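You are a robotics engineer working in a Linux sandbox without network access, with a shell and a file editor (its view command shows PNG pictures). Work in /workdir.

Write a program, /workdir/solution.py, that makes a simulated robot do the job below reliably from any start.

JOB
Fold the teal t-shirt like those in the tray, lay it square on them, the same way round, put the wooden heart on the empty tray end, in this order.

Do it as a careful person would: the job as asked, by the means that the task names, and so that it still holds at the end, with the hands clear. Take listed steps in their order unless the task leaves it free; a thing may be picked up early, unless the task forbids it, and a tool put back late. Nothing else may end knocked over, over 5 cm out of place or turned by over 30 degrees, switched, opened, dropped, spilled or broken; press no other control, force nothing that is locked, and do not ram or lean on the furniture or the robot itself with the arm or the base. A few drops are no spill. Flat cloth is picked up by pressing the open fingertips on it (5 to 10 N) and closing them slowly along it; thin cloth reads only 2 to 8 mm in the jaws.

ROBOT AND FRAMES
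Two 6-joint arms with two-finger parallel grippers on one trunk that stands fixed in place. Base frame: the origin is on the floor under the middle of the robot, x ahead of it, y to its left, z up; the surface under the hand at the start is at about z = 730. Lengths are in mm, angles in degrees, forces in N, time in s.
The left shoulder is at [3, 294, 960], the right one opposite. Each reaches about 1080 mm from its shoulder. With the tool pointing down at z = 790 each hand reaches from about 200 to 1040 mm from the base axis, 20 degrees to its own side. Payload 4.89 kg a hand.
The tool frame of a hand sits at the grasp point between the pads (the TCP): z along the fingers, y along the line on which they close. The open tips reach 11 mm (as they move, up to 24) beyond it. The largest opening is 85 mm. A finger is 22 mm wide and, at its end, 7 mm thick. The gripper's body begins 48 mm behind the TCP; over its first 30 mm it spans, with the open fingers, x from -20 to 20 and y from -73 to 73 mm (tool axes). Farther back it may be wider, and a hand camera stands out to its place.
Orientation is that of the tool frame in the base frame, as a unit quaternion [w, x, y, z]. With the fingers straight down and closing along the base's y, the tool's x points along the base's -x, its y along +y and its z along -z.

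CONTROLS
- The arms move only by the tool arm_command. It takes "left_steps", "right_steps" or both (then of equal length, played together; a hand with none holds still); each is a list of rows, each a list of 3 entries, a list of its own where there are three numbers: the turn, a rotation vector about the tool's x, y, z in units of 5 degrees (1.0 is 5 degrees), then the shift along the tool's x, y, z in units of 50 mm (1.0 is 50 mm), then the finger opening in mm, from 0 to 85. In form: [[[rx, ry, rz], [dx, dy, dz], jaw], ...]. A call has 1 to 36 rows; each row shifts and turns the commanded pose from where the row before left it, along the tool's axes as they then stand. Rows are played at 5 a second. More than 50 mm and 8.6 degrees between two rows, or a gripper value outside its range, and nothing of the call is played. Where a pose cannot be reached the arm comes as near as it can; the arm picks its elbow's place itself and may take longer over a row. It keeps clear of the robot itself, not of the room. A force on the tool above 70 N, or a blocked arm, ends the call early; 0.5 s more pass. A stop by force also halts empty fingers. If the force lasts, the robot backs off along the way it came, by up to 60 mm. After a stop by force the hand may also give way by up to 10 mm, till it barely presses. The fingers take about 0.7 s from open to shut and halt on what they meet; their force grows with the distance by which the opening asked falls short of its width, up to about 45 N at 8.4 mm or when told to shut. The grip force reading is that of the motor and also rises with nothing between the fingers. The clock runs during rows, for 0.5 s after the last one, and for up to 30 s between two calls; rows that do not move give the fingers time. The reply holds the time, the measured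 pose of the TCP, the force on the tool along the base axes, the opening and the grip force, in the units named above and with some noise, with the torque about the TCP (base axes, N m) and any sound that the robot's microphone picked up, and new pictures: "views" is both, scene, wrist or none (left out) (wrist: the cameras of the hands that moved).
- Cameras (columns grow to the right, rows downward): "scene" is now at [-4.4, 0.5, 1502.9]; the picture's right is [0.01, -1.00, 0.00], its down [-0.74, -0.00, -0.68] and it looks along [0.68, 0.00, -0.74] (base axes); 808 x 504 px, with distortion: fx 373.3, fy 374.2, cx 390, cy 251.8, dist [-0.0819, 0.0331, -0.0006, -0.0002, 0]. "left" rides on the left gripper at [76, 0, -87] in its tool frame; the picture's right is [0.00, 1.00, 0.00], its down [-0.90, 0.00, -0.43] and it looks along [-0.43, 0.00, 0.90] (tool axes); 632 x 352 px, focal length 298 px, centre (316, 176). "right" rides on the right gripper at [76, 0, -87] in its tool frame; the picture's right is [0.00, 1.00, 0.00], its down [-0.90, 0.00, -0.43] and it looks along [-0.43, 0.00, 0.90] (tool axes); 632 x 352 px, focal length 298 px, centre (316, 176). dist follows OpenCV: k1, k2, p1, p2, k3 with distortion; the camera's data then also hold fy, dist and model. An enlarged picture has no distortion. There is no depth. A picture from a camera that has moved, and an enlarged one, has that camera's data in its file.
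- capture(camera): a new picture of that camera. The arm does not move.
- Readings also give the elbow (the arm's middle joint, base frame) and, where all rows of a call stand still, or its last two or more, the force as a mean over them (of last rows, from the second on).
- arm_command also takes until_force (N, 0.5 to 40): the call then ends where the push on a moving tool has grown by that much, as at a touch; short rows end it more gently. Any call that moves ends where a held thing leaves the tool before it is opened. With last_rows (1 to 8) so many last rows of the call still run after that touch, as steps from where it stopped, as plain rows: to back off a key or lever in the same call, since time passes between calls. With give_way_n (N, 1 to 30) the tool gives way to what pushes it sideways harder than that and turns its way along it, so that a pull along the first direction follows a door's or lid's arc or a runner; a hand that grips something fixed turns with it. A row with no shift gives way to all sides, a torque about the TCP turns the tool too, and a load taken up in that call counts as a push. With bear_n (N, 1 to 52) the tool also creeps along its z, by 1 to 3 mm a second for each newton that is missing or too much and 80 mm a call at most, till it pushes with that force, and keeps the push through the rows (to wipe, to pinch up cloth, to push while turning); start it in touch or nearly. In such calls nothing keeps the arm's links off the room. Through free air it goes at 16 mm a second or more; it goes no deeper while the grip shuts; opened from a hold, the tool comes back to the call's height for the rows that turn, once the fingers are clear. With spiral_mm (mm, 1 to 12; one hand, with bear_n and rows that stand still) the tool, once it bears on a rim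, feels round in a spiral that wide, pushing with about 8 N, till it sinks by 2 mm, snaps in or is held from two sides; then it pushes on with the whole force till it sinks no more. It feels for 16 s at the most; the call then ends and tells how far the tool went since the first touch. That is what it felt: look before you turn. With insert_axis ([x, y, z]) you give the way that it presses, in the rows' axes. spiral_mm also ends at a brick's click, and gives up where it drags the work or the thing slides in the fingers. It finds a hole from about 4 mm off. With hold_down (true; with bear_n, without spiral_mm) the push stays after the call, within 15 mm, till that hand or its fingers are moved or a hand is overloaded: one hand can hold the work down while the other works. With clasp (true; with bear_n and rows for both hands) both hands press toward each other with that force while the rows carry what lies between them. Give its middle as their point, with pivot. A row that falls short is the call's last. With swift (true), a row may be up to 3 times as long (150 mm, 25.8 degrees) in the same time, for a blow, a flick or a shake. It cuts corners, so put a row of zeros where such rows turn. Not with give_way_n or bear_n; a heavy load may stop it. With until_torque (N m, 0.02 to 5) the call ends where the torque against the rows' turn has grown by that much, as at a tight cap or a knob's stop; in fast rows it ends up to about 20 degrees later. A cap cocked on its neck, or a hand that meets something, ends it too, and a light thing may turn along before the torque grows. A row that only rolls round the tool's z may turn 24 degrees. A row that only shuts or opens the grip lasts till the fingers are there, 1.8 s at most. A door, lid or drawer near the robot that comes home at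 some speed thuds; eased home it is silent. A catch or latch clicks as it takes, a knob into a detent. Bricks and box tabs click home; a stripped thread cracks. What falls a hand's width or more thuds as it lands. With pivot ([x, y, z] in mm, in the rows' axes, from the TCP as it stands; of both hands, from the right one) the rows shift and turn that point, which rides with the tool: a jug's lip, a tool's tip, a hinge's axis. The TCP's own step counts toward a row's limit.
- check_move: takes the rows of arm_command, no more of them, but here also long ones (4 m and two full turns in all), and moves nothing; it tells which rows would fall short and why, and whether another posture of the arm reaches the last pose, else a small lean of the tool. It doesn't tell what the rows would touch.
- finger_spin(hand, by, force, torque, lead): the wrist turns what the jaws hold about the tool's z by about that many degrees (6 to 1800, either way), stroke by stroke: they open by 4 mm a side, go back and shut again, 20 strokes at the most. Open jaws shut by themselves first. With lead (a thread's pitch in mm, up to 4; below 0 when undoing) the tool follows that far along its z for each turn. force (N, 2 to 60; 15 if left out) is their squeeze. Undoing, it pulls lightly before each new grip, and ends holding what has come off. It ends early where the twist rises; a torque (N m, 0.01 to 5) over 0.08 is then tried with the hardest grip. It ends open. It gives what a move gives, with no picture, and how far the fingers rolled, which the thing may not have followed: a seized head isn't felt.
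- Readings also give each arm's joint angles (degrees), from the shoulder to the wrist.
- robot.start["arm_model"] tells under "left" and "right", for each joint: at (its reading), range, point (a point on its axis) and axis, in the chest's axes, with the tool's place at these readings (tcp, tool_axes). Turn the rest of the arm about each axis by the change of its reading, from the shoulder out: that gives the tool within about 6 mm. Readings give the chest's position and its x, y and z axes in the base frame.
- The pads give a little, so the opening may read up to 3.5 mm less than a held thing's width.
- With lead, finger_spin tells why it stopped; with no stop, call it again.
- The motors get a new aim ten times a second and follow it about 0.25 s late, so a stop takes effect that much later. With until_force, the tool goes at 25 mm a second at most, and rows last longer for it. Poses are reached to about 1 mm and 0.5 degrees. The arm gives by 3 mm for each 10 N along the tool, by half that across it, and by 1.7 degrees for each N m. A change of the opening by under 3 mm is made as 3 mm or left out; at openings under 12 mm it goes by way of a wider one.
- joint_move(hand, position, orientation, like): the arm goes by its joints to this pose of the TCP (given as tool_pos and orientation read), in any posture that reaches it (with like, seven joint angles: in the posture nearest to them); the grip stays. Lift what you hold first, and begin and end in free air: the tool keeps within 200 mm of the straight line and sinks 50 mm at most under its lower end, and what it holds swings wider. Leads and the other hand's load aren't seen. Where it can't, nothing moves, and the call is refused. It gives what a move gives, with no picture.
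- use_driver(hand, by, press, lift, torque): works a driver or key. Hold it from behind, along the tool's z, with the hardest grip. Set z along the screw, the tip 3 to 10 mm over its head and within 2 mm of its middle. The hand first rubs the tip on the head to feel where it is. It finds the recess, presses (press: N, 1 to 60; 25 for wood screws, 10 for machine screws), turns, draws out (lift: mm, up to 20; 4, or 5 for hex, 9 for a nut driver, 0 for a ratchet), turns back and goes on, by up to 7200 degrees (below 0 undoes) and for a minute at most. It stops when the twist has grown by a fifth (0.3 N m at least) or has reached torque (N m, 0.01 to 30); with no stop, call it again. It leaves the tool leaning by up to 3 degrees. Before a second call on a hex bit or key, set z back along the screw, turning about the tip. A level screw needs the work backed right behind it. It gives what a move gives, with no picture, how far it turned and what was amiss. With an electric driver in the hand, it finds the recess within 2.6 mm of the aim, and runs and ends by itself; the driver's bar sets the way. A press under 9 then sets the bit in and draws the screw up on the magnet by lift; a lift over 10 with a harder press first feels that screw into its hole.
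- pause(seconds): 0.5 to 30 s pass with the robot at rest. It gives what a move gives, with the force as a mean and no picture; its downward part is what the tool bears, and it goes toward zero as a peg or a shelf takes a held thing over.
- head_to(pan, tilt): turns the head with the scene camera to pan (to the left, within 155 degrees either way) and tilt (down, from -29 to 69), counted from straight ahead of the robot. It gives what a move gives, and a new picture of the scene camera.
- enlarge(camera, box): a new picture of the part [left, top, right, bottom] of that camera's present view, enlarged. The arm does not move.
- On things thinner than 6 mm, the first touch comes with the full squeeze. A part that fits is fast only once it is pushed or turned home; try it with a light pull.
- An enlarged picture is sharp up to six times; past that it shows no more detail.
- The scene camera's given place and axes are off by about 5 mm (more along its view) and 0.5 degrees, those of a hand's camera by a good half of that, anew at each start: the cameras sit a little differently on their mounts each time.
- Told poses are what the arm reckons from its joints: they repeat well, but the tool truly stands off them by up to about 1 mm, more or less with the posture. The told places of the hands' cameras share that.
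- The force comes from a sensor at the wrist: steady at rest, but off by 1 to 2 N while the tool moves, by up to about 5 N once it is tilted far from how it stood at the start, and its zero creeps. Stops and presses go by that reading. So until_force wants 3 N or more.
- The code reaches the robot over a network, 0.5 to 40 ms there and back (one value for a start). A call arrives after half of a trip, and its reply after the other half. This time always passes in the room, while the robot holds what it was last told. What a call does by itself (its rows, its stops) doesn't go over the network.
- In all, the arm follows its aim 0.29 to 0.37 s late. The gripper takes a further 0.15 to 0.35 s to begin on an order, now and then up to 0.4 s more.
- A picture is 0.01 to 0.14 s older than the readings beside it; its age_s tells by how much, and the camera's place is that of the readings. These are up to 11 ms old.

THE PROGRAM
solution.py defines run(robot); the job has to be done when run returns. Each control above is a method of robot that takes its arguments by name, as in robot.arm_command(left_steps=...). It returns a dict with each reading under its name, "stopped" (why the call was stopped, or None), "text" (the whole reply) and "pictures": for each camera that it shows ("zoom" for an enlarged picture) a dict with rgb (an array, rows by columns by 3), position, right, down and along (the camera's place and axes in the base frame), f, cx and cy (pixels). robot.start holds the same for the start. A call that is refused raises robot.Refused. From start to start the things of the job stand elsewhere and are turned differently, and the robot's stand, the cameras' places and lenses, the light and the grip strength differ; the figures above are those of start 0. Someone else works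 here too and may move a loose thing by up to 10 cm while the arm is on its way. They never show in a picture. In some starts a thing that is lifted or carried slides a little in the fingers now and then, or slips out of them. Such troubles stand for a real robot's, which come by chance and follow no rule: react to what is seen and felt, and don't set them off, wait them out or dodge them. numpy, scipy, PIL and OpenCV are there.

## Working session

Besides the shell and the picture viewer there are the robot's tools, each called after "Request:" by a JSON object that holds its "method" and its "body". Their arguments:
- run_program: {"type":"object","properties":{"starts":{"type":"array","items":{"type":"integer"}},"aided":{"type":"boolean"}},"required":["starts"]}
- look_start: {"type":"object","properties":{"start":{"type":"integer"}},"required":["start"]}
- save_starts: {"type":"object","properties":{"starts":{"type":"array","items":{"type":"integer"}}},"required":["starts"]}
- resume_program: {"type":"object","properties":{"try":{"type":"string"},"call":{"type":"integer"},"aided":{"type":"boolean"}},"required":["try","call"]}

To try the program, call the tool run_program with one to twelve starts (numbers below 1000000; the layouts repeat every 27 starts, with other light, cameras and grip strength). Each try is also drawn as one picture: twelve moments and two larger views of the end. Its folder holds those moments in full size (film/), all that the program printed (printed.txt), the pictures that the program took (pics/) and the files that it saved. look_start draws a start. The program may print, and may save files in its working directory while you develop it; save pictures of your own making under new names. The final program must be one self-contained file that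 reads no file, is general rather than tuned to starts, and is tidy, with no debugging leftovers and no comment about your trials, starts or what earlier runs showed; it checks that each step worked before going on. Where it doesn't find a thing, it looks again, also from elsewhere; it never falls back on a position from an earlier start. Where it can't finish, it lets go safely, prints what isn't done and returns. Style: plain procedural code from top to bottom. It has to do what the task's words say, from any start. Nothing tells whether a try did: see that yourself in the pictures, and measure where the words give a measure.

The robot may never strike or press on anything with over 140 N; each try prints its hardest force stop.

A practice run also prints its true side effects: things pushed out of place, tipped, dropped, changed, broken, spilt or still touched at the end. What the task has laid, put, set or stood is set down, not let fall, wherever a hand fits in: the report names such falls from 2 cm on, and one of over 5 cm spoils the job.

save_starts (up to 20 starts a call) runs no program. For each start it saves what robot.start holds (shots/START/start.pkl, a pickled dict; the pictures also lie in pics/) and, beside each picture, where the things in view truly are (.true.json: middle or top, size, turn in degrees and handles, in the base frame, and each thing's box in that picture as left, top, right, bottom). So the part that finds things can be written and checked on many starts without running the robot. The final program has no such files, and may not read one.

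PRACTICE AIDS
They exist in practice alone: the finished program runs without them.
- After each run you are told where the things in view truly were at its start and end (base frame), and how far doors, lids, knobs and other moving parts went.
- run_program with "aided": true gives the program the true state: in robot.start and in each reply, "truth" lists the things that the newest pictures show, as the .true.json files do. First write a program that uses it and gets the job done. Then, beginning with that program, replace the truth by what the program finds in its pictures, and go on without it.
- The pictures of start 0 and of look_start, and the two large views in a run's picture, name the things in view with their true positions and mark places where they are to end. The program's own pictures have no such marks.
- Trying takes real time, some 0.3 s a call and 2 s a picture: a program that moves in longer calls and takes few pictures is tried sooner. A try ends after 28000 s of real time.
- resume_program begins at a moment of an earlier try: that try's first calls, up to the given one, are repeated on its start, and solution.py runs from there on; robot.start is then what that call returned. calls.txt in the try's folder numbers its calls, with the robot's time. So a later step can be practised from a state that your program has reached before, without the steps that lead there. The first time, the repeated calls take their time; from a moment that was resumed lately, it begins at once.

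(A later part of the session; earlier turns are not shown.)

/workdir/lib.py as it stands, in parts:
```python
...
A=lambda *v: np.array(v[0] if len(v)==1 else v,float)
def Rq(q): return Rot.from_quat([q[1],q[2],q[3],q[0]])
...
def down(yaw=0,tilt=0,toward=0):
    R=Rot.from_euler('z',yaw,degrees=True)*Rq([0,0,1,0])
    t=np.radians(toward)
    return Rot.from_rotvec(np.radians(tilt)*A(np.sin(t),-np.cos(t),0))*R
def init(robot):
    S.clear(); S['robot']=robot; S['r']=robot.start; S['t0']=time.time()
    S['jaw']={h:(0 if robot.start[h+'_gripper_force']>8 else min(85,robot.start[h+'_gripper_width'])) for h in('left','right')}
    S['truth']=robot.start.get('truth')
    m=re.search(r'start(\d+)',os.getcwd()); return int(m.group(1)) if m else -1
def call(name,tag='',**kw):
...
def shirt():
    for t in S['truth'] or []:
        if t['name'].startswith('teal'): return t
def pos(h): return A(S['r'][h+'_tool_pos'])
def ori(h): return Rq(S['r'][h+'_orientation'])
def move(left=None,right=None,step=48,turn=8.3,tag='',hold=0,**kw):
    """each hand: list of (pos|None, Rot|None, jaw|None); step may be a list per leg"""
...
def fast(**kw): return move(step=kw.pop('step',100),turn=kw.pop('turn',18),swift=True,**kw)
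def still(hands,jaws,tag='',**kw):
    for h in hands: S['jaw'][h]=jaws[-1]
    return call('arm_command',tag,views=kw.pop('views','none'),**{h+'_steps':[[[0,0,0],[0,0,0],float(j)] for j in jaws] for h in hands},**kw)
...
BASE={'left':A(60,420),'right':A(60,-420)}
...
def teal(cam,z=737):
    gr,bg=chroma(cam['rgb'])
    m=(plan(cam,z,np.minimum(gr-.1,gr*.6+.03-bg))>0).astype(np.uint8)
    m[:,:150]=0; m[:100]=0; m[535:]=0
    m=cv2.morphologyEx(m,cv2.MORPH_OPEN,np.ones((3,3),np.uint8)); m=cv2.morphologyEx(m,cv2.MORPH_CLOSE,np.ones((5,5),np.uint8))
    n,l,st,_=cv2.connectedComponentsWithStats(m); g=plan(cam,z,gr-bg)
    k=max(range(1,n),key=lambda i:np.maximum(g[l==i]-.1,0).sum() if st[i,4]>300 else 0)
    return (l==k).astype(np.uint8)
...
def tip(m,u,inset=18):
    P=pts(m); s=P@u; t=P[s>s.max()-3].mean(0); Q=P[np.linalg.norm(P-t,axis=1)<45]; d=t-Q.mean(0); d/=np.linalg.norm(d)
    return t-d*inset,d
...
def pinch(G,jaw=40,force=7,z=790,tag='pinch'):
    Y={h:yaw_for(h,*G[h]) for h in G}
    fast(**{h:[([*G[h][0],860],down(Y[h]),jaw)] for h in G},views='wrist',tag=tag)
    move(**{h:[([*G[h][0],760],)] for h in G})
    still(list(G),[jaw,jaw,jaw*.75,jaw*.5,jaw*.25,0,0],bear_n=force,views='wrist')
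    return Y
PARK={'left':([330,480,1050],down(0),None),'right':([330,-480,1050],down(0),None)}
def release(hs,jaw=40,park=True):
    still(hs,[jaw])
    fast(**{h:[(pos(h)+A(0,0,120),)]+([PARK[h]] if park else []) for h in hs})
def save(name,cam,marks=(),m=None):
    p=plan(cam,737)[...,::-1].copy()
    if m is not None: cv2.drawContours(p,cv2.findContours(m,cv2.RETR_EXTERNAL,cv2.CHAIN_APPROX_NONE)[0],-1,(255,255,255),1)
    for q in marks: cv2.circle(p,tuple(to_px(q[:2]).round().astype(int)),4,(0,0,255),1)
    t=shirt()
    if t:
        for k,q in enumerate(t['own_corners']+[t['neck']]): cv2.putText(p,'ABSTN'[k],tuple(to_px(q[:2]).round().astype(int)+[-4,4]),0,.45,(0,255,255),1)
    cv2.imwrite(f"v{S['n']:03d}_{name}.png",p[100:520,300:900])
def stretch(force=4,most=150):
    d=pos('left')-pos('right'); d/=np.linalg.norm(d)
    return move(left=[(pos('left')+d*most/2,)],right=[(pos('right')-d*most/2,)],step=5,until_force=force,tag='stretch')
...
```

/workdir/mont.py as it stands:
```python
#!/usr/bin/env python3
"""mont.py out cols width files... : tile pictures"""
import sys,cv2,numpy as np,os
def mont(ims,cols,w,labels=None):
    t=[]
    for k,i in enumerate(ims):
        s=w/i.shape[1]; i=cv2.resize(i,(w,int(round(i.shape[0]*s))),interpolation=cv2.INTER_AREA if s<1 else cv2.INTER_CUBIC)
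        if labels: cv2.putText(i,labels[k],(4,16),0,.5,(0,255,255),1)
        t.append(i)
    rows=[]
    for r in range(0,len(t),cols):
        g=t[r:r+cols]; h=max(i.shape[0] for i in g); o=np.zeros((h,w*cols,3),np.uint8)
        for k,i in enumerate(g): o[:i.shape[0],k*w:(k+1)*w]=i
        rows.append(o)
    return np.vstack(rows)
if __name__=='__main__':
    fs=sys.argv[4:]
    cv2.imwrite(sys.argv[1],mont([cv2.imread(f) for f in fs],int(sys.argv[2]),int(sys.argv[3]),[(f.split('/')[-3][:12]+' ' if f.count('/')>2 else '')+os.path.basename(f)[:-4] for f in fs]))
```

Request:
{"method": "run_program", "body": {"starts": [0,1,3,4,5,6,7,8], "aided": true}}

```text
start 0: the program ran to its end; ended at 56 s after 27 calls; force stops 0; side effects: none; picture: runs/006_start0/film.png
truly, at the start (base frame, mm): teal t-shirt middle [612.0, -378.0, 763.0], its own corners (two of the hem, then the upper outer ends) [[533.0, -326.0, 732.0], [709.0, -305.0, 735.0], [680.0, -374.0, 731.0], [590.0, -381.0, 731.0]], the middle of its top edge [677.0, -396.0, 732.0], 18% lying open; wooden heart middle [857.0, -383.0, 739.0], turned 137.0 degrees; empty tray end top [609.0, 401.0, 734.0], turned -98.0 degrees
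truly, at the end (base frame, mm): teal t-shirt middle [568.0, 202.0, 752.0], its own corners (two of the hem, then the upper outer ends) [[487.0, 142.0, 732.0], [557.0, 182.0, 739.0], [419.0, 276.0, 744.0], [580.0, 269.0, 733.0]], the middle of its top edge [550.0, 270.0, 738.0], 24% lying open; wooden heart middle [857.0, -383.0, 739.0], turned 137.0 degrees; empty tray end top [609.0, 401.0, 734.0], turned -98.0 degrees
truly, parts that move: ceiling light switch rocker turns from -7 (shut) to 7 (open) degrees: -7 at the start, -7 to -7 on the way, -7 at the end

start 1: the program ran to its end; ended at 62 s after 30 calls; force stops 0; side effects: none; picture: runs/006_start1/film.png
truly, at the start (base frame, mm): teal t-shirt middle [632.0, -300.0, 763.0], its own corners (two of the hem, then the upper outer ends) [[564.0, -233.0, 732.0], [741.0, -245.0, 735.0], [700.0, -308.0, 731.0], [610.0, -299.0, 731.0]], the middle of its top edge [692.0, -329.0, 732.0], 18% lying open; wooden heart middle [789.0, -288.0, 739.0], turned -173.0 degrees; empty tray end top [527.0, 434.0, 734.0], turned -103.0 degrees; folded purple t-shirt middle [696.0, 390.0, 765.0], turned -102.0 degrees
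truly, at the end (base frame, mm): teal t-shirt middle [547.0, 302.0, 769.0], its own corners (two of the hem, then the upper outer ends) [[474.0, 311.0, 732.0], [535.0, 387.0, 755.0], [431.0, 354.0, 753.0], [590.0, 317.0, 735.0]], the middle of its top edge [634.0, 313.0, 816.0], 18% lying open; wooden heart middle [789.0, -288.0, 739.0], turned -173.0 degrees; empty tray end top [527.0, 434.0, 734.0], turned -103.0 degrees
truly, parts that move: ceiling light switch rocker turns from -7 (shut) to 7 (open) degrees: -7 at the start, -7 to -7 on the way, -7 at the end

start 3: the program ran to its end; ended at 64 s after 30 calls; force stops 0; side effects: none; picture: runs/006_start3/film.png
truly, at the start (base frame, mm): teal t-shirt middle [708.0, -404.0, 763.0], its own corners (two of the hem, then the upper outer ends) [[650.0, -330.0, 732.0], [823.0, -365.0, 735.0], [775.0, -422.0, 731.0], [687.0, -401.0, 731.0]], the middle of its top edge [764.0, -442.0, 732.0], 18% lying open; wooden heart middle [912.0, -408.0, 739.0], turned 152.0 degrees; empty tray end top [674.0, 342.0, 734.0], turned -78.0 degrees
truly, at the end (base frame, mm): teal t-shirt middle [556.0, 179.0, 750.0], its own corners (two of the hem, then the upper outer ends) [[598.0, 198.0, 732.0], [671.0, 193.0, 749.0], [427.0, 208.0, 745.0], [488.0, 113.0, 731.0]], the middle of its top edge [633.0, 230.0, 766.0], 23% lying open; wooden heart middle [912.0, -408.0, 739.0], turned 152.0 degrees; empty tray end top [674.0, 342.0, 734.0], turned -78.0 degrees

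start 4: the program ran to its end; ended at 53 s after 27 calls; force stops 0; side effects: none; picture: runs/006_start4/film.png
truly, at the start (base frame, mm): teal t-shirt middle [634.0, -352.0, 763.0], its own corners (two of the hem, then the upper outer ends) [[572.0, -281.0, 732.0], [747.0, -307.0, 735.0], [701.0, -366.0, 731.0], [613.0, -349.0, 731.0]], the middle of its top edge [692.0, -386.0, 732.0], 18% lying open; wooden heart middle [962.0, -384.0, 739.0], turned 34.0 degrees; empty tray end top [686.0, 428.0, 734.0], turned -107.0 degrees
truly, at the end (base frame, mm): teal t-shirt middle [560.0, 243.0, 751.0], its own corners (two of the hem, then the upper outer ends) [[523.0, 167.0, 732.0], [686.0, 279.0, 733.0], [460.0, 278.0, 751.0], [694.0, 280.0, 761.0]], the middle of its top edge [452.0, 292.0, 753.0], 22% lying open; wooden heart middle [962.0, -384.0, 739.0], turned 34.0 degrees; empty tray end top [686.0, 428.0, 734.0], turned -107.0 degrees
truly, parts that move: ceiling light switch rocker turns from -7 (shut) to 7 (open) degrees: -7 at the start, -7 to -7 on the way, -7 at the end

start 5: the program ran to its end; ended at 62 s after 30 calls; force stops 0; side effects: none; picture: runs/006_start5/film.png
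truly, at the start (base frame, mm): teal t-shirt middle [662.0, -310.0, 763.0], its own corners (two of the hem, then the upper outer ends) [[594.0, -244.0, 732.0], [770.0, -254.0, 735.0], [730.0, -317.0, 731.0], [640.0, -309.0, 731.0]], the middle of its top edge [723.0, -338.0, 732.0], 18% lying open; wooden heart middle [887.0, -326.0, 739.0], turned -15.0 degrees; empty tray end top [631.0, 433.0, 734.0], turned -93.0 degrees
truly, at the end (base frame, mm): teal t-shirt middle [566.0, 305.0, 754.0], its own corners (two of the hem, then the upper outer ends) [[584.0, 281.0, 732.0], [685.0, 378.0, 741.0], [437.0, 334.0, 751.0], [632.0, 270.0, 783.0]], the middle of its top edge [419.0, 304.0, 750.0], 23% lying open; wooden heart middle [887.0, -326.0, 739.0], turned -15.0 degrees; empty tray end top [631.0, 433.0, 734.0], turned -93.0 degrees

start 6: the program ran to its end; ended at 55 s after 27 calls; force stops 0; side effects: none; picture: runs/006_start6/film.png
truly, at the start (base frame, mm): teal t-shirt middle [641.0, -301.0, 763.0], its own corners (two of the hem, then the upper outer ends) [[548.0, -281.0, 732.0], [703.0, -197.0, 735.0], [703.0, -271.0, 731.0], [622.0, -311.0, 731.0]], the middle of its top edge [708.0, -293.0, 732.0], 18% lying open; wooden heart middle [822.0, -398.0, 739.0], turned -16.0 degrees; empty tray end top [604.0, 376.0, 734.0], turned -72.0 degrees
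truly, at the end (base frame, mm): teal t-shirt middle [527.0, 308.0, 754.0], its own corners (two of the hem, then the upper outer ends) [[641.0, 294.0, 736.0], [458.0, 350.0, 732.0], [651.0, 366.0, 745.0], [532.0, 338.0, 753.0]], the middle of its top edge [430.0, 368.0, 735.0], 26% lying open; wooden heart middle [822.0, -398.0, 739.0], turned -16.0 degrees; empty tray end top [604.0, 376.0, 734.0], turned -72.0 degrees
truly, parts that move: ceiling light switch rocker turns from -7 (shut) to 7 (open) degrees: -7 at the start, -7 to -7 on the way, -7 at the end

start 7: the program ran to its end; ended at 63 s after 30 calls; force stops 0; side effects: none; picture: runs/006_start7/film.png
truly, at the start (base frame, mm): teal t-shirt middle [595.0, -366.0, 763.0], its own corners (two of the hem, then the upper outer ends) [[543.0, -287.0, 732.0], [713.0, -335.0, 735.0], [660.0, -388.0, 731.0], [575.0, -360.0, 731.0]], the middle of its top edge [649.0, -407.0, 732.0], 19% lying open; wooden heart middle [935.0, -370.0, 739.0], turned -175.0 degrees; empty tray end top [609.0, 391.0, 734.0], turned -100.0 degrees; folded purple t-shirt middle [781.0, 355.0, 765.0], turned -99.0 degrees; gift tray middle [732.0, 368.0, 738.0], turned -100.0 degrees
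truly, at the end (base frame, mm): teal t-shirt middle [557.0, 229.0, 758.0], its own corners (two of the hem, then the upper outer ends) [[509.0, 240.0, 731.0], [640.0, 255.0, 746.0], [413.0, 264.0, 735.0], [552.0, 212.0, 731.0]], the middle of its top edge [641.0, 244.0, 787.0], 17% lying open; wooden heart middle [935.0, -370.0, 739.0], turned -175.0 degrees; empty tray end top [609.0, 391.0, 734.0], turned -100.0 degrees

start 8: the program ran to its end; ended at 62 s after 27 calls; force stops 0; side effects: none; picture: runs/006_start8/film.png
truly, at the start (base frame, mm): teal t-shirt middle [670.0, -368.0, 763.0], its own corners (two of the hem, then the upper outer ends) [[589.0, -319.0, 732.0], [763.0, -290.0, 735.0], [738.0, -360.0, 731.0], [649.0, -372.0, 731.0]], the middle of its top edge [736.0, -382.0, 732.0], 19% lying open; wooden heart middle [908.0, -304.0, 739.0], turned 133.0 degrees; empty tray end top [640.0, 382.0, 734.0], turned -92.0 degrees; folded purple t-shirt middle [814.0, 370.0, 765.0], turned -91.0 degrees; gift tray middle [764.0, 377.0, 738.0], turned -92.0 degrees; folded yellow t-shirt middle [824.0, 372.0, 744.0], turned -94.0 degrees
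truly, at the end (base frame, mm): teal t-shirt middle [552.0, 223.0, 755.0], its own corners (two of the hem, then the upper outer ends) [[519.0, 97.0, 735.0], [521.0, 206.0, 731.0], [615.0, 330.0, 747.0], [636.0, 158.0, 744.0]], the middle of its top edge [429.0, 253.0, 746.0], 25% lying open; wooden heart middle [908.0, -304.0, 739.0], turned 133.0 degrees; empty tray end top [640.0, 382.0, 734.0], turned -92.0 degrees
```

```bash
cd /workdir; for d in runs/006*; do grep '^#' $d/log.txt | tail -1 | cut -c1-60; done;  cut -c1-170 runs/006_start1/log.txt | grep '^#'
```

```text
#27 enlarge  t=55.6 real=405 stop=None | l [330.6, 479.3, 10
#30 enlarge  t=61.8 real=411 stop=None | l [332.0, 479.6, 10
#30 enlarge  t=63.8 real=419 stop=None | l [329.4, 478.4, 10
#27 enlarge  t=53.1 real=359 stop=None | l [331.2, 480.0, 10
#30 enlarge  t=61.7 real=429 stop=None | l [328.8, 480.3, 10
#27 enlarge  t=54.8 real=415 stop=None | l [330.2, 478.3, 10
#30 enlarge  t=62.7 real=402 stop=None | l [330.0, 479.3, 10
#27 enlarge  t=62.2 real=392 stop=None | l [331.5, 480.2, 10
#1 arm_command  t=1.8 real=1 stop=None | l [330.0, 479.3, 1049.5] F[0.0, -0.4, -0.7] w85.1 g0.0 | r [329.9, -479.4, 1050.2] F[0.3, 0.2, 0.0] w85.1 g0.0
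#2 head_to  t=2.9 real=2 stop=None | l [330.0, 479.7, 1049.8] F[0.5, -0.2, -0.3] w85.1 g0.0 | r [329.8, -479.5, 1050.2] F[0.4, 0.4, 0.1] w85.1 g0.0
#3 arm_command pinch t=5.3 real=4 stop=None | l [330.0, 480.0, 1049.9] F[0.4, -0.6, -0.6] w85.1 g0.1 | r [561.5, -260.4, 860.0] F[0.0, -0.1, 0.5] w40.3 g0.2
#4 arm_command  t=6.6 real=8 stop=None | l [330.0, 480.1, 1049.8] F[0.7, -0.5, -0.7] w85.1 g0.1 | r [560.8, -259.7, 760.3] F[-0.6, -0.2, 2.4] w40.3 g0.7
#5 arm_command  t=10.1 real=38 stop=None | l [329.8, 480.1, 1049.9] F[0.4, -0.8, -0.9] w85.1 g0.1 | r [561.5, -259.0, 759.0] F[-1.1, 0.3, 7.7] w6.7 g21.7
#6 arm_command  t=13.7 real=66 stop=None | l [330.0, 480.1, 1049.8] F[0.6, -0.1, -0.7] w85.1 g0.0 | r [561.0, 112.1, 1196.3] F[0.0, -0.3, -0.9] w6.3 g20.6
#7 arm_command shake t=14.8 real=74 stop=None | l [330.1, 479.7, 1049.9] F[0.0, -0.1, -0.6] w85.1 g0.2 | r [560.6, 110.9, 1254.0] F[-0.2, -0.4, -0.2] w6.3 g20.9
#8 arm_command  t=18.7 real=104 stop=None | l [330.2, 479.6, 1050.0] F[0.0, -0.4, -0.7] w85.1 g0.0 | r [557.3, -241.5, 770.5] F[-0.1, 0.5, 0.6] w6.3 g20.6
#9 capture  t=18.7 real=106 stop=None | l [330.2, 479.6, 1050.0] F[0.0, -0.4, -0.7] w85.1 g0.0 | r [557.3, -241.5, 770.5] F[-0.1, 0.5, 0.6] w6.3 g20.6
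#10 arm_command pinch t=20.8 real=122 stop=None | l [617.5, 67.1, 860.1] F[-0.1, -0.8, -0.6] w40.0 g0.0 | r [557.3, -241.9, 770.4] F[0.1, 0.5, -0.3] w6.3 g20.4
#11 arm_command  t=22.1 real=133 stop=None | l [618.4, 67.5, 760.4] F[-0.2, 0.0, -0.7] w40.0 g0.1 | r [557.2, -241.3, 770.5] F[-0.4, 0.6, 0.0] w6.3 g20.2
#12 arm_command  t=26.1 real=166 stop=None | l [618.9, 66.7, 756.1] F[-1.5, 0.5, 6.5] w3.7 g34.7 | r [557.1, -241.3, 770.6] F[-0.2, 0.4, 0.2] w6.3 g20.4
#13 arm_command  t=27.4 real=179 stop=None | l [618.9, 66.7, 756.1] F[-1.8, 0.4, 6.6] w3.7 g34.8 | r [556.9, -241.3, 770.7] F[-0.2, 0.3, 0.0] w40.3 g0.0
#14 arm_command  t=29.3 real=192 stop=None | l [619.0, 66.6, 756.1] F[-1.0, 0.0, 6.7] w3.7 g35.1 | r [329.8, -478.1, 1049.8] F[0.4, 0.2, -0.1] w40.3 g0.0
#15 arm_command  t=33.5 real=222 stop=None | l [515.5, -153.9, 1251.5] F[0.5, -0.6, -1.1] w3.3 g34.3 | r [329.3, -478.6, 1049.3] F[0.2, 0.3, 0.3] w40.3 g0.1
#16 arm_command shake t=34.4 real=227 stop=None | l [514.4, -153.4, 1254.2] F[0.1, 0.0, -1.0] w3.3 g35.0 | r [329.3, -478.5, 1049.3] F[0.3, 0.3, 0.1] w40.3 g0.1
#17 arm_command  t=35.5 real=233 stop=None | l [518.7, -159.4, 1246.8] F[0.0, -0.4, -1.6] w3.3 g34.4 | r [329.4, -478.7, 1049.0] F[-0.1, 0.3, 0.2] w40.3 g0.2
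#18 capture  t=35.5 real=234 stop=None | l [518.7, -159.4, 1246.8] F[0.0, -0.4, -1.6] w3.3 g34.4 | r [329.4, -478.7, 1049.0] F[-0.1, 0.3, 0.2] w40.3 g0.2
#19 arm_command pinch t=38.6 real=250 stop=None | l [518.7, -159.4, 1246.8] F[0.5, -0.3, -1.4] w3.3 g34.4 | r [970.8, -377.2, 876.8] F[0.1, 0.4, -0.2] w40.3 g0.0
#20 arm_command  t=39.5 real=254 stop=None | l [518.7, -159.5, 1246.8] F[0.8, -0.2, -1.7] w3.3 g34.7 | r [974.2, -376.5, 866.6] F[0.2, 0.2, 0.9] w40.3 g0.1
#21 arm_command  t=42.6 real=268 stop=None | l [518.7, -159.4, 1246.8] F[0.5, -0.1, -1.4] w3.3 g34.4 | r [974.0, -376.4, 851.2] F[0.4, -0.1, 1.3] w0.0 g28.7
#22 arm_command  t=45.9 real=288 stop=None | l [558.0, 271.0, 1152.3] F[-0.2, -0.6, -1.0] w3.3 g35.9 | r [558.7, -348.9, 1147.7] F[0.5, 0.1, 0.3] w0.0 g28.8
#23 arm_command stretch t=49.8 real=311 stop=None | l [557.8, 345.8, 1152.7] F[0.3, -0.4, -0.7] w3.3 g34.9 | r [558.9, -424.4, 1147.8] F[0.0, 0.3, 0.2] w0.0 g27.6
#24 arm_command shake t=52.9 real=336 stop=None | l [557.3, 345.8, 1152.7] F[0.2, -0.4, -0.7] w3.3 g34.5 | r [558.6, -424.4, 1147.9] F[0.6, 0.4, 0.8] w0.0 g28.7
#25 capture  t=52.9 real=337 stop=None | l [557.3, 345.8, 1152.7] F[0.2, -0.4, -0.7] w3.3 g34.5 | r [558.6, -424.4, 1147.9] F[0.6, 0.4, 0.8] w0.0 g28.7
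#26 arm_command  t=56.7 real=372 stop=None | l [432.5, 339.3, 773.3] F[3.9, -0.2, 8.3] w3.7 g35.2 | r [429.3, -418.4, 770.1] F[0.3, -0.2, 0.4] w0.0 g28.0
#27 arm_command  t=59.5 real=397 stop=None | l [431.9, 339.2, 774.8] F[0.4, -0.3, -0.4] w40.3 g0.0 | r [429.4, -418.3, 770.1] F[0.5, 0.0, 0.5] w40.0 g0.1
#28 arm_command  t=61.8 real=409 stop=None | l [332.0, 479.6, 1046.6] F[0.3, -0.1, -1.0] w40.3 g0.0 | r [330.1, -480.5, 1050.1] F[-0.3, 0.0, 0.1] w40.0 g0.1
#29 capture  t=61.8 real=410 stop=None | l [332.0, 479.6, 1046.6] F[0.3, -0.1, -1.0] w40.3 g0.0 | r [330.1, -480.5, 1050.1] F[-0.3, 0.0, 0.1] w40.0 g0.1
#30 enlarge  t=61.8 real=411 stop=None | l [332.0, 479.6, 1046.6] F[0.3, -0.1, -1.0] w40.3 g0.0 | r [330.1, -480.5, 1050.1] F[-0.3, 0.0, 0.1] w40.0 g0.1
```

```bash
cd /workdir/runs; python3 ../mont.py ../tmp/a.png 4 480 006_start[0145]/v*_1.png $(for s in 0 1 4 5; do ls 006_start$s/pics/*_scene.png | sed -n 5p; done); grep -h -A1 -E '^#(16|17) ' 006_start[14]/log.txt | cut -c1-400
```

```text
#16 arm_command shake t=34.4 real=227 stop=None | l [514.4, -153.4, 1254.2] F[0.1, 0.0, -1.0] w3.3 g35.0 | r [329.3, -478.5, 1049.3] F[0.3, 0.3, 0.1] w40.3 g0.1
#17 arm_command  t=35.5 real=233 stop=None | l [518.7, -159.4, 1246.8] F[0.0, -0.4, -1.6] w3.3 g34.4 | r [329.4, -478.7, 1049.0] F[-0.1, 0.3, 0.2] w40.3 g0.2
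#18 capture  t=35.5 real=234 stop=None | l [518.7, -159.4, 1246.8] F[0.0, -0.4, -1.6] w3.3 g34.4 | r [329.4, -478.7, 1049.0] F[-0.1, 0.3, 0.2] w40.3 g0.2
--
#16 capture  t=31.5 real=202 stop=None | l [513.1, -186.8, 1220.1] F[0.7, 0.6, -0.8] w4.8 g22.3 | r [331.1, -479.5, 1049.7] F[0.5, -1.0, -0.5] w40.0 g0.1
     ['taken']
--
#17 arm_command pinch t=34.7 real=224 stop=None | l [513.4, -186.7, 1220.2] F[-0.3, 0.0, -1.1] w4.8 g22.1 | r [971.5, -442.4, 876.0] F[-0.9, 0.1, -0.5] w40.0 g0.1
#18 arm_command  t=35.8 real=231 stop=None | l [513.6, -186.7, 1219.9] F[-0.3, 0.0, -1.0] w4.8 g21.9 | r [974.7, -442.3, 866.2] F[-0.7, -0.4, 0.3] w40.0 g0.0
```

View /workdir/tmp/a.png

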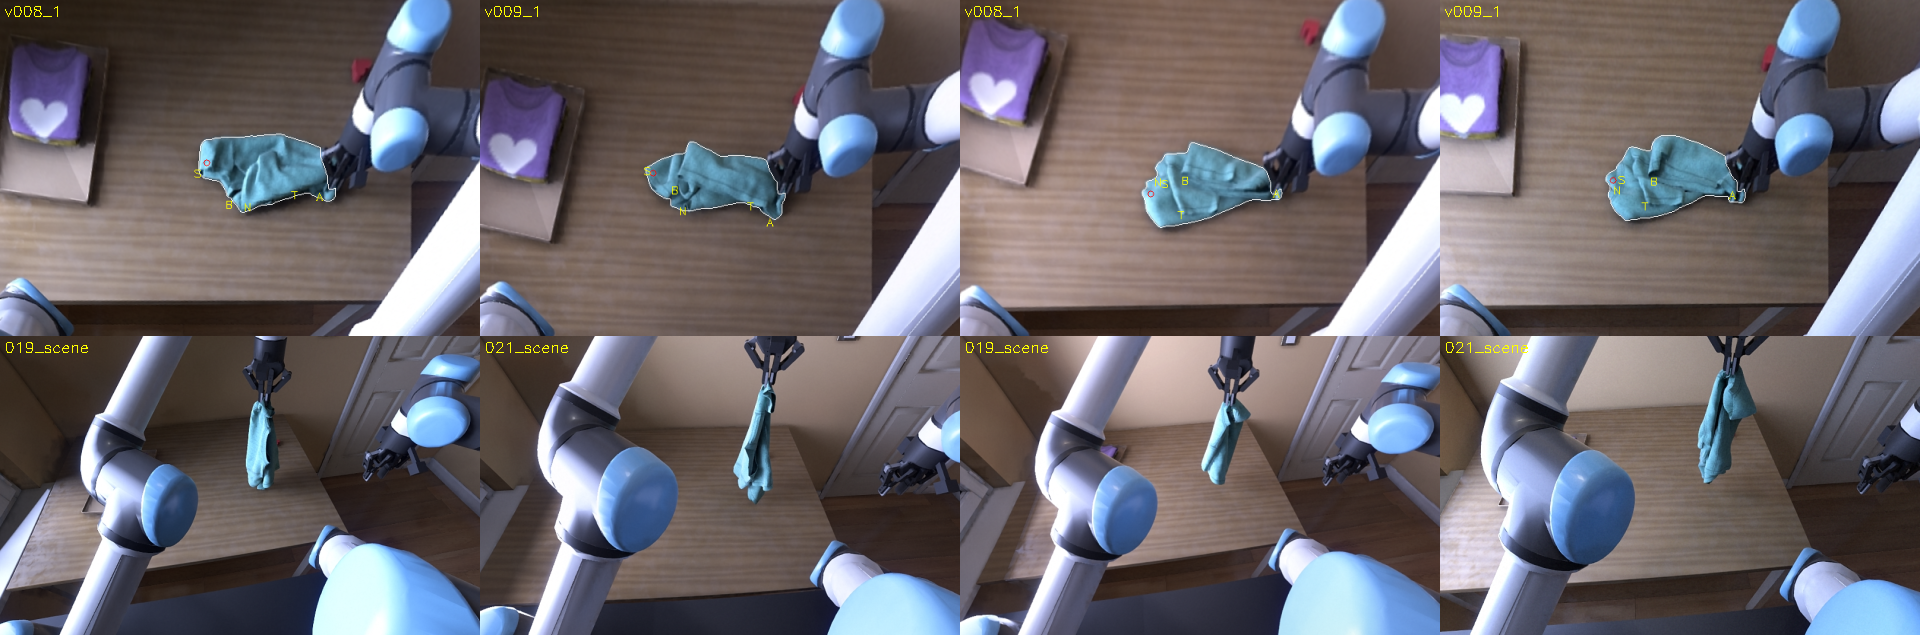

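```bash
cd /workdir; cat >> lib.py <<'E'
def extension(h,p,R):
    """distance from the shoulder to the first wrist joint"""
    z=R.apply([0,0,1]); w=A(p)-242*z-A(*BASE[h],960); s=1 if h=='left' else -1
    a=np.arctan2(w[1],w[0])+s*np.arcsin(min(1,134/np.hypot(*w[:2]))); n=A(-np.sin(a),np.cos(a),0)
    k=np.cross(z,n); k/=np.linalg.norm(k); w=w-n*(w@n)-100*k
    return np.linalg.norm(w)
def lean(h,p,yaw=0,most=770,least=0):
    az=np.degrees(np.arctan2(*(A(p[:2])-BASE[h])[::-1]))
    for t in range(least,91,3):
        if extension(h,p,down(yaw,t,az))<most: break
    return (A(p),down(yaw,t,az))
def yaw_of(h):
    q=(ori(h)*Rq([0,0,1,0]).inv()).as_quat(); return (np.degrees(2*np.arctan2(q[2],q[3]))+180)%360-180
def tr():
    t=shirt(); return f"open {t['lies_open']} "+' '.join(f"{n}{np.array(q,int)}" for n,q in zip('ABSTN',t['own_corners']+[t['neck']])) if t else ''
def look(cam='scene'):
    r=call('capture',camera=cam); print('    truth',tr()); return r['pictures'][cam]
E
python3 -c "
from lib import *
print(extension('left',[515,-154,1251],down(0)),extension('left',[513.1, -186.8, 1220.1],down(0)),extension('right',[971.5, -442.4, 876.0],down(0)),extension('right',[531.5, -428.8, 1051.3],down(0)),extension('left',[558.5, 47.7, 1083.4],down(0)))
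print(np.linalg.norm(A(519.3,204.2,365.4)-A(60,420,0)),np.linalg.norm(A(398,-519.8,333.3)-A(60,-420,0)))
p,R=lean('left',[500,-200,1350]); print(R.apply([0,0,1]).round(2).tolist())
"
cat > solution.py <<'E'
import sys; sys.path.insert(0,'/workdir')
from lib import *
def shake(hs,n=3,amp=(0,0,-140)):
    fast(**{h:[(pos(h)+A(amp)*(k%2==0),) for k in range(2*n) for _ in (0,1)] for h in hs},step=150,tag='shake')
SG={'left':1,'right':-1}; OT={'left':'right','right':'left'}
@logged
def run(robot):
    st=init(robot); c=A(shirt()['centre']); yc=c[1]+270; xc=520
    fast(left=[PARK['left']],right=[PARK['right']])
    cam=call('head_to',pan=np.degrees(np.arctan2(yc,700)),tilt=45)['pictures']['scene']; m=teal(cam)
    p,d=tip(m,A(-1,0)); save('0',cam,[p],m)
    pinch({'right':(p,A(-d[1],d[0]))})
    h='right'
    for k in range(4):
        s=SG[h]; y=yaw_of(h)
        move(**{h:[([*pos(h)[:2],900],),lean(h,[xc,yc-s*130,1330],y)]})
        if st%2: shake([h])
        look()
        H=1330-(min(q[2] for q in shirt()['own_corners'])); L=np.clip(H,330,560)
        move(**{h:[lean(h,[xc,yc-s*180,730+L],y),lean(h,[xc,yc-s*180+s*(L-60),790],y),lean(h,[xc,yc+s*(L-180),775],y)]})
        cam=look(); m=teal(cam); p,d=tip(m,A(0,-s),14); save('1',cam,[p],m)
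        o=OT[h]
        pinch({o:(p,A(-d[1],d[0]))},jaw=30)
        if k>=1:
            L=np.linalg.norm(pos('left')-pos('right'))-10
            move(**{g:[lean(g,[xc,yc+SG[g]*L/2,1200],yaw_of(g))] for g in SG})
            stretch(); L=np.linalg.norm(pos('left')-pos('right'))-10; print('L',L)
            move(**{g:[lean(g,[xc,yc+SG[g]*L/2,1200],yaw_of(g))] for g in SG})
            if st%2: shake(['left','right'])
            look()
            if k==3: break
            still([h],[60]); fast(**{h:[(pos(h)+A(-50,s*60,50),),PARK[h]]})
        else: release([h])
        h=o
    move(**{g:[lean(g,[x,yc+SG[g]*L/2,z],yaw_of(g)) for x,z in((720,1050),(480,790),(430,770))] for g in SG})
    release(['left','right'])
    cam=look(); m=teal(cam); save('3',cam,[],m)
    call('enlarge',camera='scene',box=[230,170,600,410])
E
```

```text
817.6881205686922 817.6697542300213 817.2925217226477 484.8648183505367 625.4236054391423
625.3345424650712 485.0700258725538
[0.29, -0.41, -0.87]
```

Request:
{"method": "run_program", "body": {"starts": [0,1,4,5], "aided": true}}

```text
start 0: the program ran to its end; ended at 119 s after 56 calls; force stops 0; side effects: none; picture: runs/007_start0/film.png
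truly, at the start (base frame, mm): teal t-shirt middle [612.0, -378.0, 763.0], its own corners (two of the hem, then the upper outer ends) [[533.0, -326.0, 732.0], [709.0, -305.0, 735.0], [680.0, -374.0, 731.0], [590.0, -381.0, 731.0]], the middle of its top edge [677.0, -396.0, 732.0], 18% lying open; wooden heart middle [857.0, -383.0, 739.0], turned 137.0 degrees; empty tray end top [609.0, 401.0, 734.0], turned -98.0 degrees
truly, at the end (base frame, mm): teal t-shirt middle [573.0, 153.0, 754.0], its own corners (two of the hem, then the upper outer ends) [[443.0, 104.0, 732.0], [557.0, 165.0, 757.0], [411.0, 207.0, 743.0], [548.0, 203.0, 731.0]], the middle of its top edge [633.0, 208.0, 770.0], 22% lying open; wooden heart middle [857.0, -383.0, 739.0], turned 137.0 degrees; empty tray end top [609.0, 401.0, 734.0], turned -98.0 degrees

start 1: the program ran to its end; ended at 135 s after 63 calls; force stops 0; side effects: none; picture: runs/007_start1/film.png
truly, at the start (base frame, mm): teal t-shirt middle [632.0, -300.0, 763.0], its own corners (two of the hem, then the upper outer ends) [[564.0, -233.0, 732.0], [741.0, -245.0, 735.0], [700.0, -308.0, 731.0], [610.0, -299.0, 731.0]], the middle of its top edge [692.0, -329.0, 732.0], 18% lying open; wooden heart middle [789.0, -288.0, 739.0], turned -173.0 degrees; empty tray end top [527.0, 434.0, 734.0], turned -103.0 degrees; folded purple t-shirt middle [696.0, 390.0, 765.0], turned -102.0 degrees
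truly, at the end (base frame, mm): teal t-shirt middle [499.0, -28.0, 735.0], its own corners (two of the hem, then the upper outer ends) [[429.0, -288.0, 735.0], [581.0, -51.0, 731.0], [410.0, 243.0, 737.0], [672.0, -164.0, 734.0]], the middle of its top edge [600.0, 86.0, 732.0], 63% lying open; wooden heart middle [789.0, -288.0, 739.0], turned -173.0 degrees; empty tray end top [527.0, 434.0, 734.0], turned -103.0 degrees

start 4: the program ran to its end; ended at 114 s after 56 calls; force stops 0; side effects: none; picture: runs/007_start4/film.png
truly, at the start (base frame, mm): teal t-shirt middle [634.0, -352.0, 763.0], its own corners (two of the hem, then the upper outer ends) [[572.0, -281.0, 732.0], [747.0, -307.0, 735.0], [701.0, -366.0, 731.0], [613.0, -349.0, 731.0]], the middle of its top edge [692.0, -386.0, 732.0], 18% lying open; wooden heart middle [962.0, -384.0, 739.0], turned 34.0 degrees; empty tray end top [686.0, 428.0, 734.0], turned -107.0 degrees
truly, at the end (base frame, mm): teal t-shirt middle [497.0, -82.0, 735.0], its own corners (two of the hem, then the upper outer ends) [[389.0, -352.0, 736.0], [580.0, -128.0, 748.0], [421.0, 188.0, 744.0], [686.0, -205.0, 737.0]], the middle of its top edge [609.0, 43.0, 732.0], 65% lying open; wooden heart middle [962.0, -384.0, 739.0], turned 34.0 degrees; empty tray end top [686.0, 428.0, 734.0], turned -107.0 degrees

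start 5: the program ran to its end; ended at 130 s after 63 calls; force stops 0; side effects: none; picture: runs/007_start5/film.png
truly, at the start (base frame, mm): teal t-shirt middle [662.0, -310.0, 763.0], its own corners (two of the hem, then the upper outer ends) [[594.0, -244.0, 732.0], [770.0, -254.0, 735.0], [730.0, -317.0, 731.0], [640.0, -309.0, 731.0]], the middle of its top edge [723.0, -338.0, 732.0], 18% lying open; wooden heart middle [887.0, -326.0, 739.0], turned -15.0 degrees; empty tray end top [631.0, 433.0, 734.0], turned -93.0 degrees
truly, at the end (base frame, mm): teal t-shirt middle [501.0, -12.0, 736.0], its own corners (two of the hem, then the upper outer ends) [[388.0, -278.0, 739.0], [583.0, -54.0, 743.0], [423.0, 237.0, 733.0], [682.0, -146.0, 733.0]], the middle of its top edge [621.0, 107.0, 732.0], 63% lying open; wooden heart middle [887.0, -326.0, 739.0], turned -15.0 degrees; empty tray end top [631.0, 433.0, 734.0], turned -93.0 degrees
```

```bash
cd /workdir; for d in runs/007*; do echo $d; grep -B1 -E 'truth|^L' $d/log.txt | grep -v -E "^--|taken" | cut -c1-170; done
```

```text
runs/007_start0
    truth open 0.12 A[ 488   40 1256] B[ 494   82 1066] S[569  60 927] T[ 504   24 1095] N[ 545   32 1010]
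    truth open 0.38 A[ 479 -284  739] B[ 463 -139  732] S[599  29 731] T[ 521 -137  738] N[543 -82 738]
    truth open 0.12 A[ 501 -344  864] B[ 532 -206 1000] S[ 527 -234 1292] T[ 507 -283  896] N[ 593 -277 1124]
    truth open 0.42 A[ 544 -309  735] B[495 -70 737] S[517 194 742] T[ 503 -220  735] N[524   6 732]
     ["stopped in row 11 (left hand): the force on the tool changed by as much as was asked; the commanded pose now lies on the row's line, as far along as the tool got"]
L 545.2052773524401
    truth open 0.17 A[ 513 -386 1168] B[ 501 -123  996] S[ 512  182 1167] T[ 538 -206  920] N[ 536   30 1009]
    truth open 0.11 A[ 516   12 1304] B[ 498   31 1007] S[537 116 813] T[489  38 993] N[593 -17 900]
    truth open 0.37 A[ 513 -444  738] B[ 513 -159  731] S[502  73 736] T[ 509 -201  731] N[568 -36 732]
     ["stopped in row 11 (left hand): the force on the tool changed by as much as was asked; the commanded pose now lies on the row's line, as far along as the tool got"]
L 554.1219992164816
    truth open 0.15 A[ 511 -389 1171] B[ 502 -126 1000] S[ 518  194 1177] T[ 529 -205  925] N[ 526   31 1019]
    truth open 0.12 A[ 479 -352  855] B[ 461 -296 1004] S[ 527 -227 1300] T[ 543 -291  895] N[ 525 -228 1129]
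    truth open 0.38 A[ 462 -246  732] B[ 472 -117  737] S[520 212 753] T[ 527 -242  731] N[518  -1 731]
#49 arm_command stretch t=110.7 real=645 stop=None | l [519.5, 199.1, 1199.5] F[0.5, 0.2, -0.1] w3.7 g45.3 | r [520.5, -413.2, 1197.7] F[-0.1, 0.2, -0.4] w0.0 g36.0
L 602.3034623452654
    truth open 0.1 A[454  99 732] B[469 165 858] S[ 518  218 1179] T[553 175 745] N[483 219 986]
    truth open 0.22 A[443 104 732] B[557 165 757] S[411 207 743] T[548 203 731] N[633 208 770]
runs/007_start1
    truth open 0.09 A[ 530  114 1280] B[ 568  158 1068] S[552 122 936] T[ 512  126 1231] N[ 484   85 1043]
    truth open 0.33 A[ 525 -224  743] B[580  -2 751] S[567 120 740] T[ 505 -183  753] N[472 -14 732]
    truth open 0.1 A[ 536 -204  847] B[ 463 -137 1002] S[ 522 -141 1303] T[ 535 -170  880] N[ 510 -128 1106]
    truth open 0.45 A[ 558 -213  732] B[470  13 740] S[516 296 756] T[ 535 -136  731] N[492  87 732]
     ["stopped in row 11 (right hand): the force on the tool changed by as much as was asked; the commanded pose now lies on the row's line, as far along as the tool got"
L 543.3057834507064
    truth open 0.13 A[ 522 -309 1157] B[513 -46 993] S[ 516  266 1182] T[ 528 -151  942] N[ 526   86 1010]
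    truth open 0.09 A[ 523  100 1288] B[ 567   78 1030] S[491 169 840] T[ 569  133 1027] N[523 122 925]
    truth open 0.42 A[ 522 -344  732] B[ 559 -131  732] S[459 175 737] T[572 -72 751] N[569  60 732]
     ["stopped in row 10 (right hand): the force on the tool changed by as much as was asked; the commanded pose now lies on the row's line, as far along as the tool got"
L 544.0159654739202
    truth open 0.14 A[ 511 -306 1159] B[517 -52 991] S[ 515  262 1188] T[ 537 -151  934] N[ 528   92 1012]
    truth open 0.09 A[ 490 -222  831] B[ 537 -132  988] S[ 519 -146 1312] T[ 500 -161  873] N[ 592 -205 1108]
    truth open 0.36 A[ 526 -172  732] B[496  -1 735] S[515 309 764] T[ 522 -150  731] N[542 107 732]
     ["stopped in row 11 (left hand): the force on the tool changed by as much as was asked; the commanded pose now lies on the row's line, as far along as the tool got"]
L 533.7316801511569
    truth open 0.14 A[ 512 -298 1138] B[511 -47 990] S[ 514  255 1188] T[ 528 -161  927] N[ 526   88 1009]
    truth open 0.63 A[ 429 -288  735] B[581 -51 731] S[410 243 737] T[ 672 -164  734] N[600  86 732]
runs/007_start4
    truth open 0.09 A[ 531   61 1285] B[ 561   85 1058] S[549  32 894] T[ 498   65 1048] N[544  43 967]
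    truth open 0.34 A[ 524 -320  744] B[ 593 -107  757] S[528  42 736] T[487 -97 748] N[544 -28 739]
    truth open 0.12 A[ 600 -253  827] B[ 623 -264  983] S[ 527 -209 1311] T[ 478 -298  868] N[ 566 -287 1107]
    truth open 0.44 A[ 438 -266  743] B[ 555 -112  744] S[524 250 761] T[ 509 -215  739] N[420  21 732]
     ["stopped in row 11 (right hand): the force on the tool changed by as much as was asked; the commanded pose now lies on the row's line, as far along as the tool got"
L 552.9242044893788
    truth open 0.14 A[ 521 -380 1183] B[ 537 -126 1011] S[ 523  205 1185] T[ 509 -191  898] N[510  42 984]
    truth open 0.1 A[ 522   30 1310] B[ 544   29 1040] S[501 146 821] T[499  53 973] N[566  67 886]
    truth open 0.4 A[ 521 -432  758] B[ 566 -198  731] S[495  92 739] T[ 499 -155  731] N[580  -5 732]
     ["stopped in row 11 (right hand): the force on the tool changed by as much as was asked; the commanded pose now lies on the row's line, as far along as the tool got"
L 549.5034494978561
    truth open 0.14 A[ 520 -377 1182] B[ 536 -124 1006] S[ 521  197 1187] T[ 510 -190  893] N[521  47 980]
    truth open 0.1 A[ 567 -303  787] B[ 615 -239  960] S[ 525 -214 1318] T[ 543 -216  834] N[ 451 -253 1070]
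    truth open 0.36 A[ 572 -243  732] B[577 -42 732] S[521 287 763] T[ 533 -173  740] N[445  65 732]
     ["stopped in row 9 (left hand): the force on the tool changed by as much as was asked; the commanded pose now lies on the row's line, as far along as the tool got"]
L 551.0082708837723
    truth open 0.15 A[ 527 -376 1177] B[ 526 -132 1013] S[ 520  198 1187] T[ 494 -207  900] N[513  40 976]
    truth open 0.65 A[ 389 -352  736] B[ 580 -128  748] S[421 188 744] T[ 686 -205  737] N[609  43 732]
runs/007_start5
    truth open 0.1 A[ 533  105 1282] B[ 558  130 1062] S[566  42 900] T[ 498   96 1055] N[575  50 975]
    truth open 0.36 A[ 522 -271  741] B[615 -64 757] S[535  86 733] T[464 -63 747] N[544  16 736]
    truth open 0.11 A[ 514 -167  822] B[ 501 -139  978] S[ 529 -167 1300] T[ 497 -221  853] N[ 450 -150 1088]
    truth open 0.36 A[ 522 -130  731] B[475  33 731] S[526 301 748] T[ 516 -184  755] N[440  55 732]
     ["stopped in row 10 (left hand): the force on the tool changed by as much as was asked; the commanded pose now lies on the row's line, as far along as the tool got"]
L 515.3004949550304
    truth open 0.14 A[ 525 -193  881] B[513 103 873] S[ 523  232 1175] T[ 515 -291 1156] N[ 503  -30 1096]
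    truth open 0.13 A[577  47 993] B[598  98 836] S[453 145 851] T[ 521   99 1293] N[ 493   50 1074]
    truth open 0.39 A[ 531 -114  731] B[606  72 731] S[416  96 731] T[ 510 -346  734] N[486 -95 752]
     ["stopped in row 10 (left hand): the force on the tool changed by as much as was asked; the commanded pose now lies on the row's line, as far along as the tool got"]
L 507.01149890500506
    truth open 0.13 A[ 530 -176  891] B[526 117 887] S[ 517  220 1167] T[ 515 -285 1156] N[ 510  -27 1091]
    truth open 0.1 A[ 556 -247  843] B[ 503 -166 1001] S[ 529 -175 1299] T[ 480 -218  868] N[ 533 -137 1095]
    truth open 0.44 A[ 622 -191  732] B[535  45 736] S[519 273 739] T[ 468 -160  731] N[466  64 742]
     ["stopped in row 10 (right hand): the force on the tool changed by as much as was asked; the commanded pose now lies on the row's line, as far along as the tool got"
L 515.4048914884596
    truth open 0.15 A[ 522 -322 1183] B[ 526  -70 1011] S[ 517  224 1164] T[ 492 -151  897] N[517  92 977]
    truth open 0.63 A[ 388 -278  739] B[583 -54 743] S[423 237 733] T[ 682 -146  733] N[621 107 732]
```

```bash
cd /workdir/runs; ls 007_start5/pics | grep -E 'scene.png|zoom.png' | tr '\n' ' '; python3 ../mont.py ../tmp/a.png 3 640 007_start[145]/v*_3.png  007_start[145]/pics/*zoom.png $(ls 007_start5/pics/*_scene.png | sed -n '7p;10p;13p')
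```

```text
000_scene.png 002_scene.png 010_scene.png 012_scene.png 022_scene.png 024_scene.png 034_scene.png 040_scene.png 042_scene.png 052_scene.png 058_scene.png 060_scene.png 070_scene.png 075_scene.png 076_zoom.png 
```

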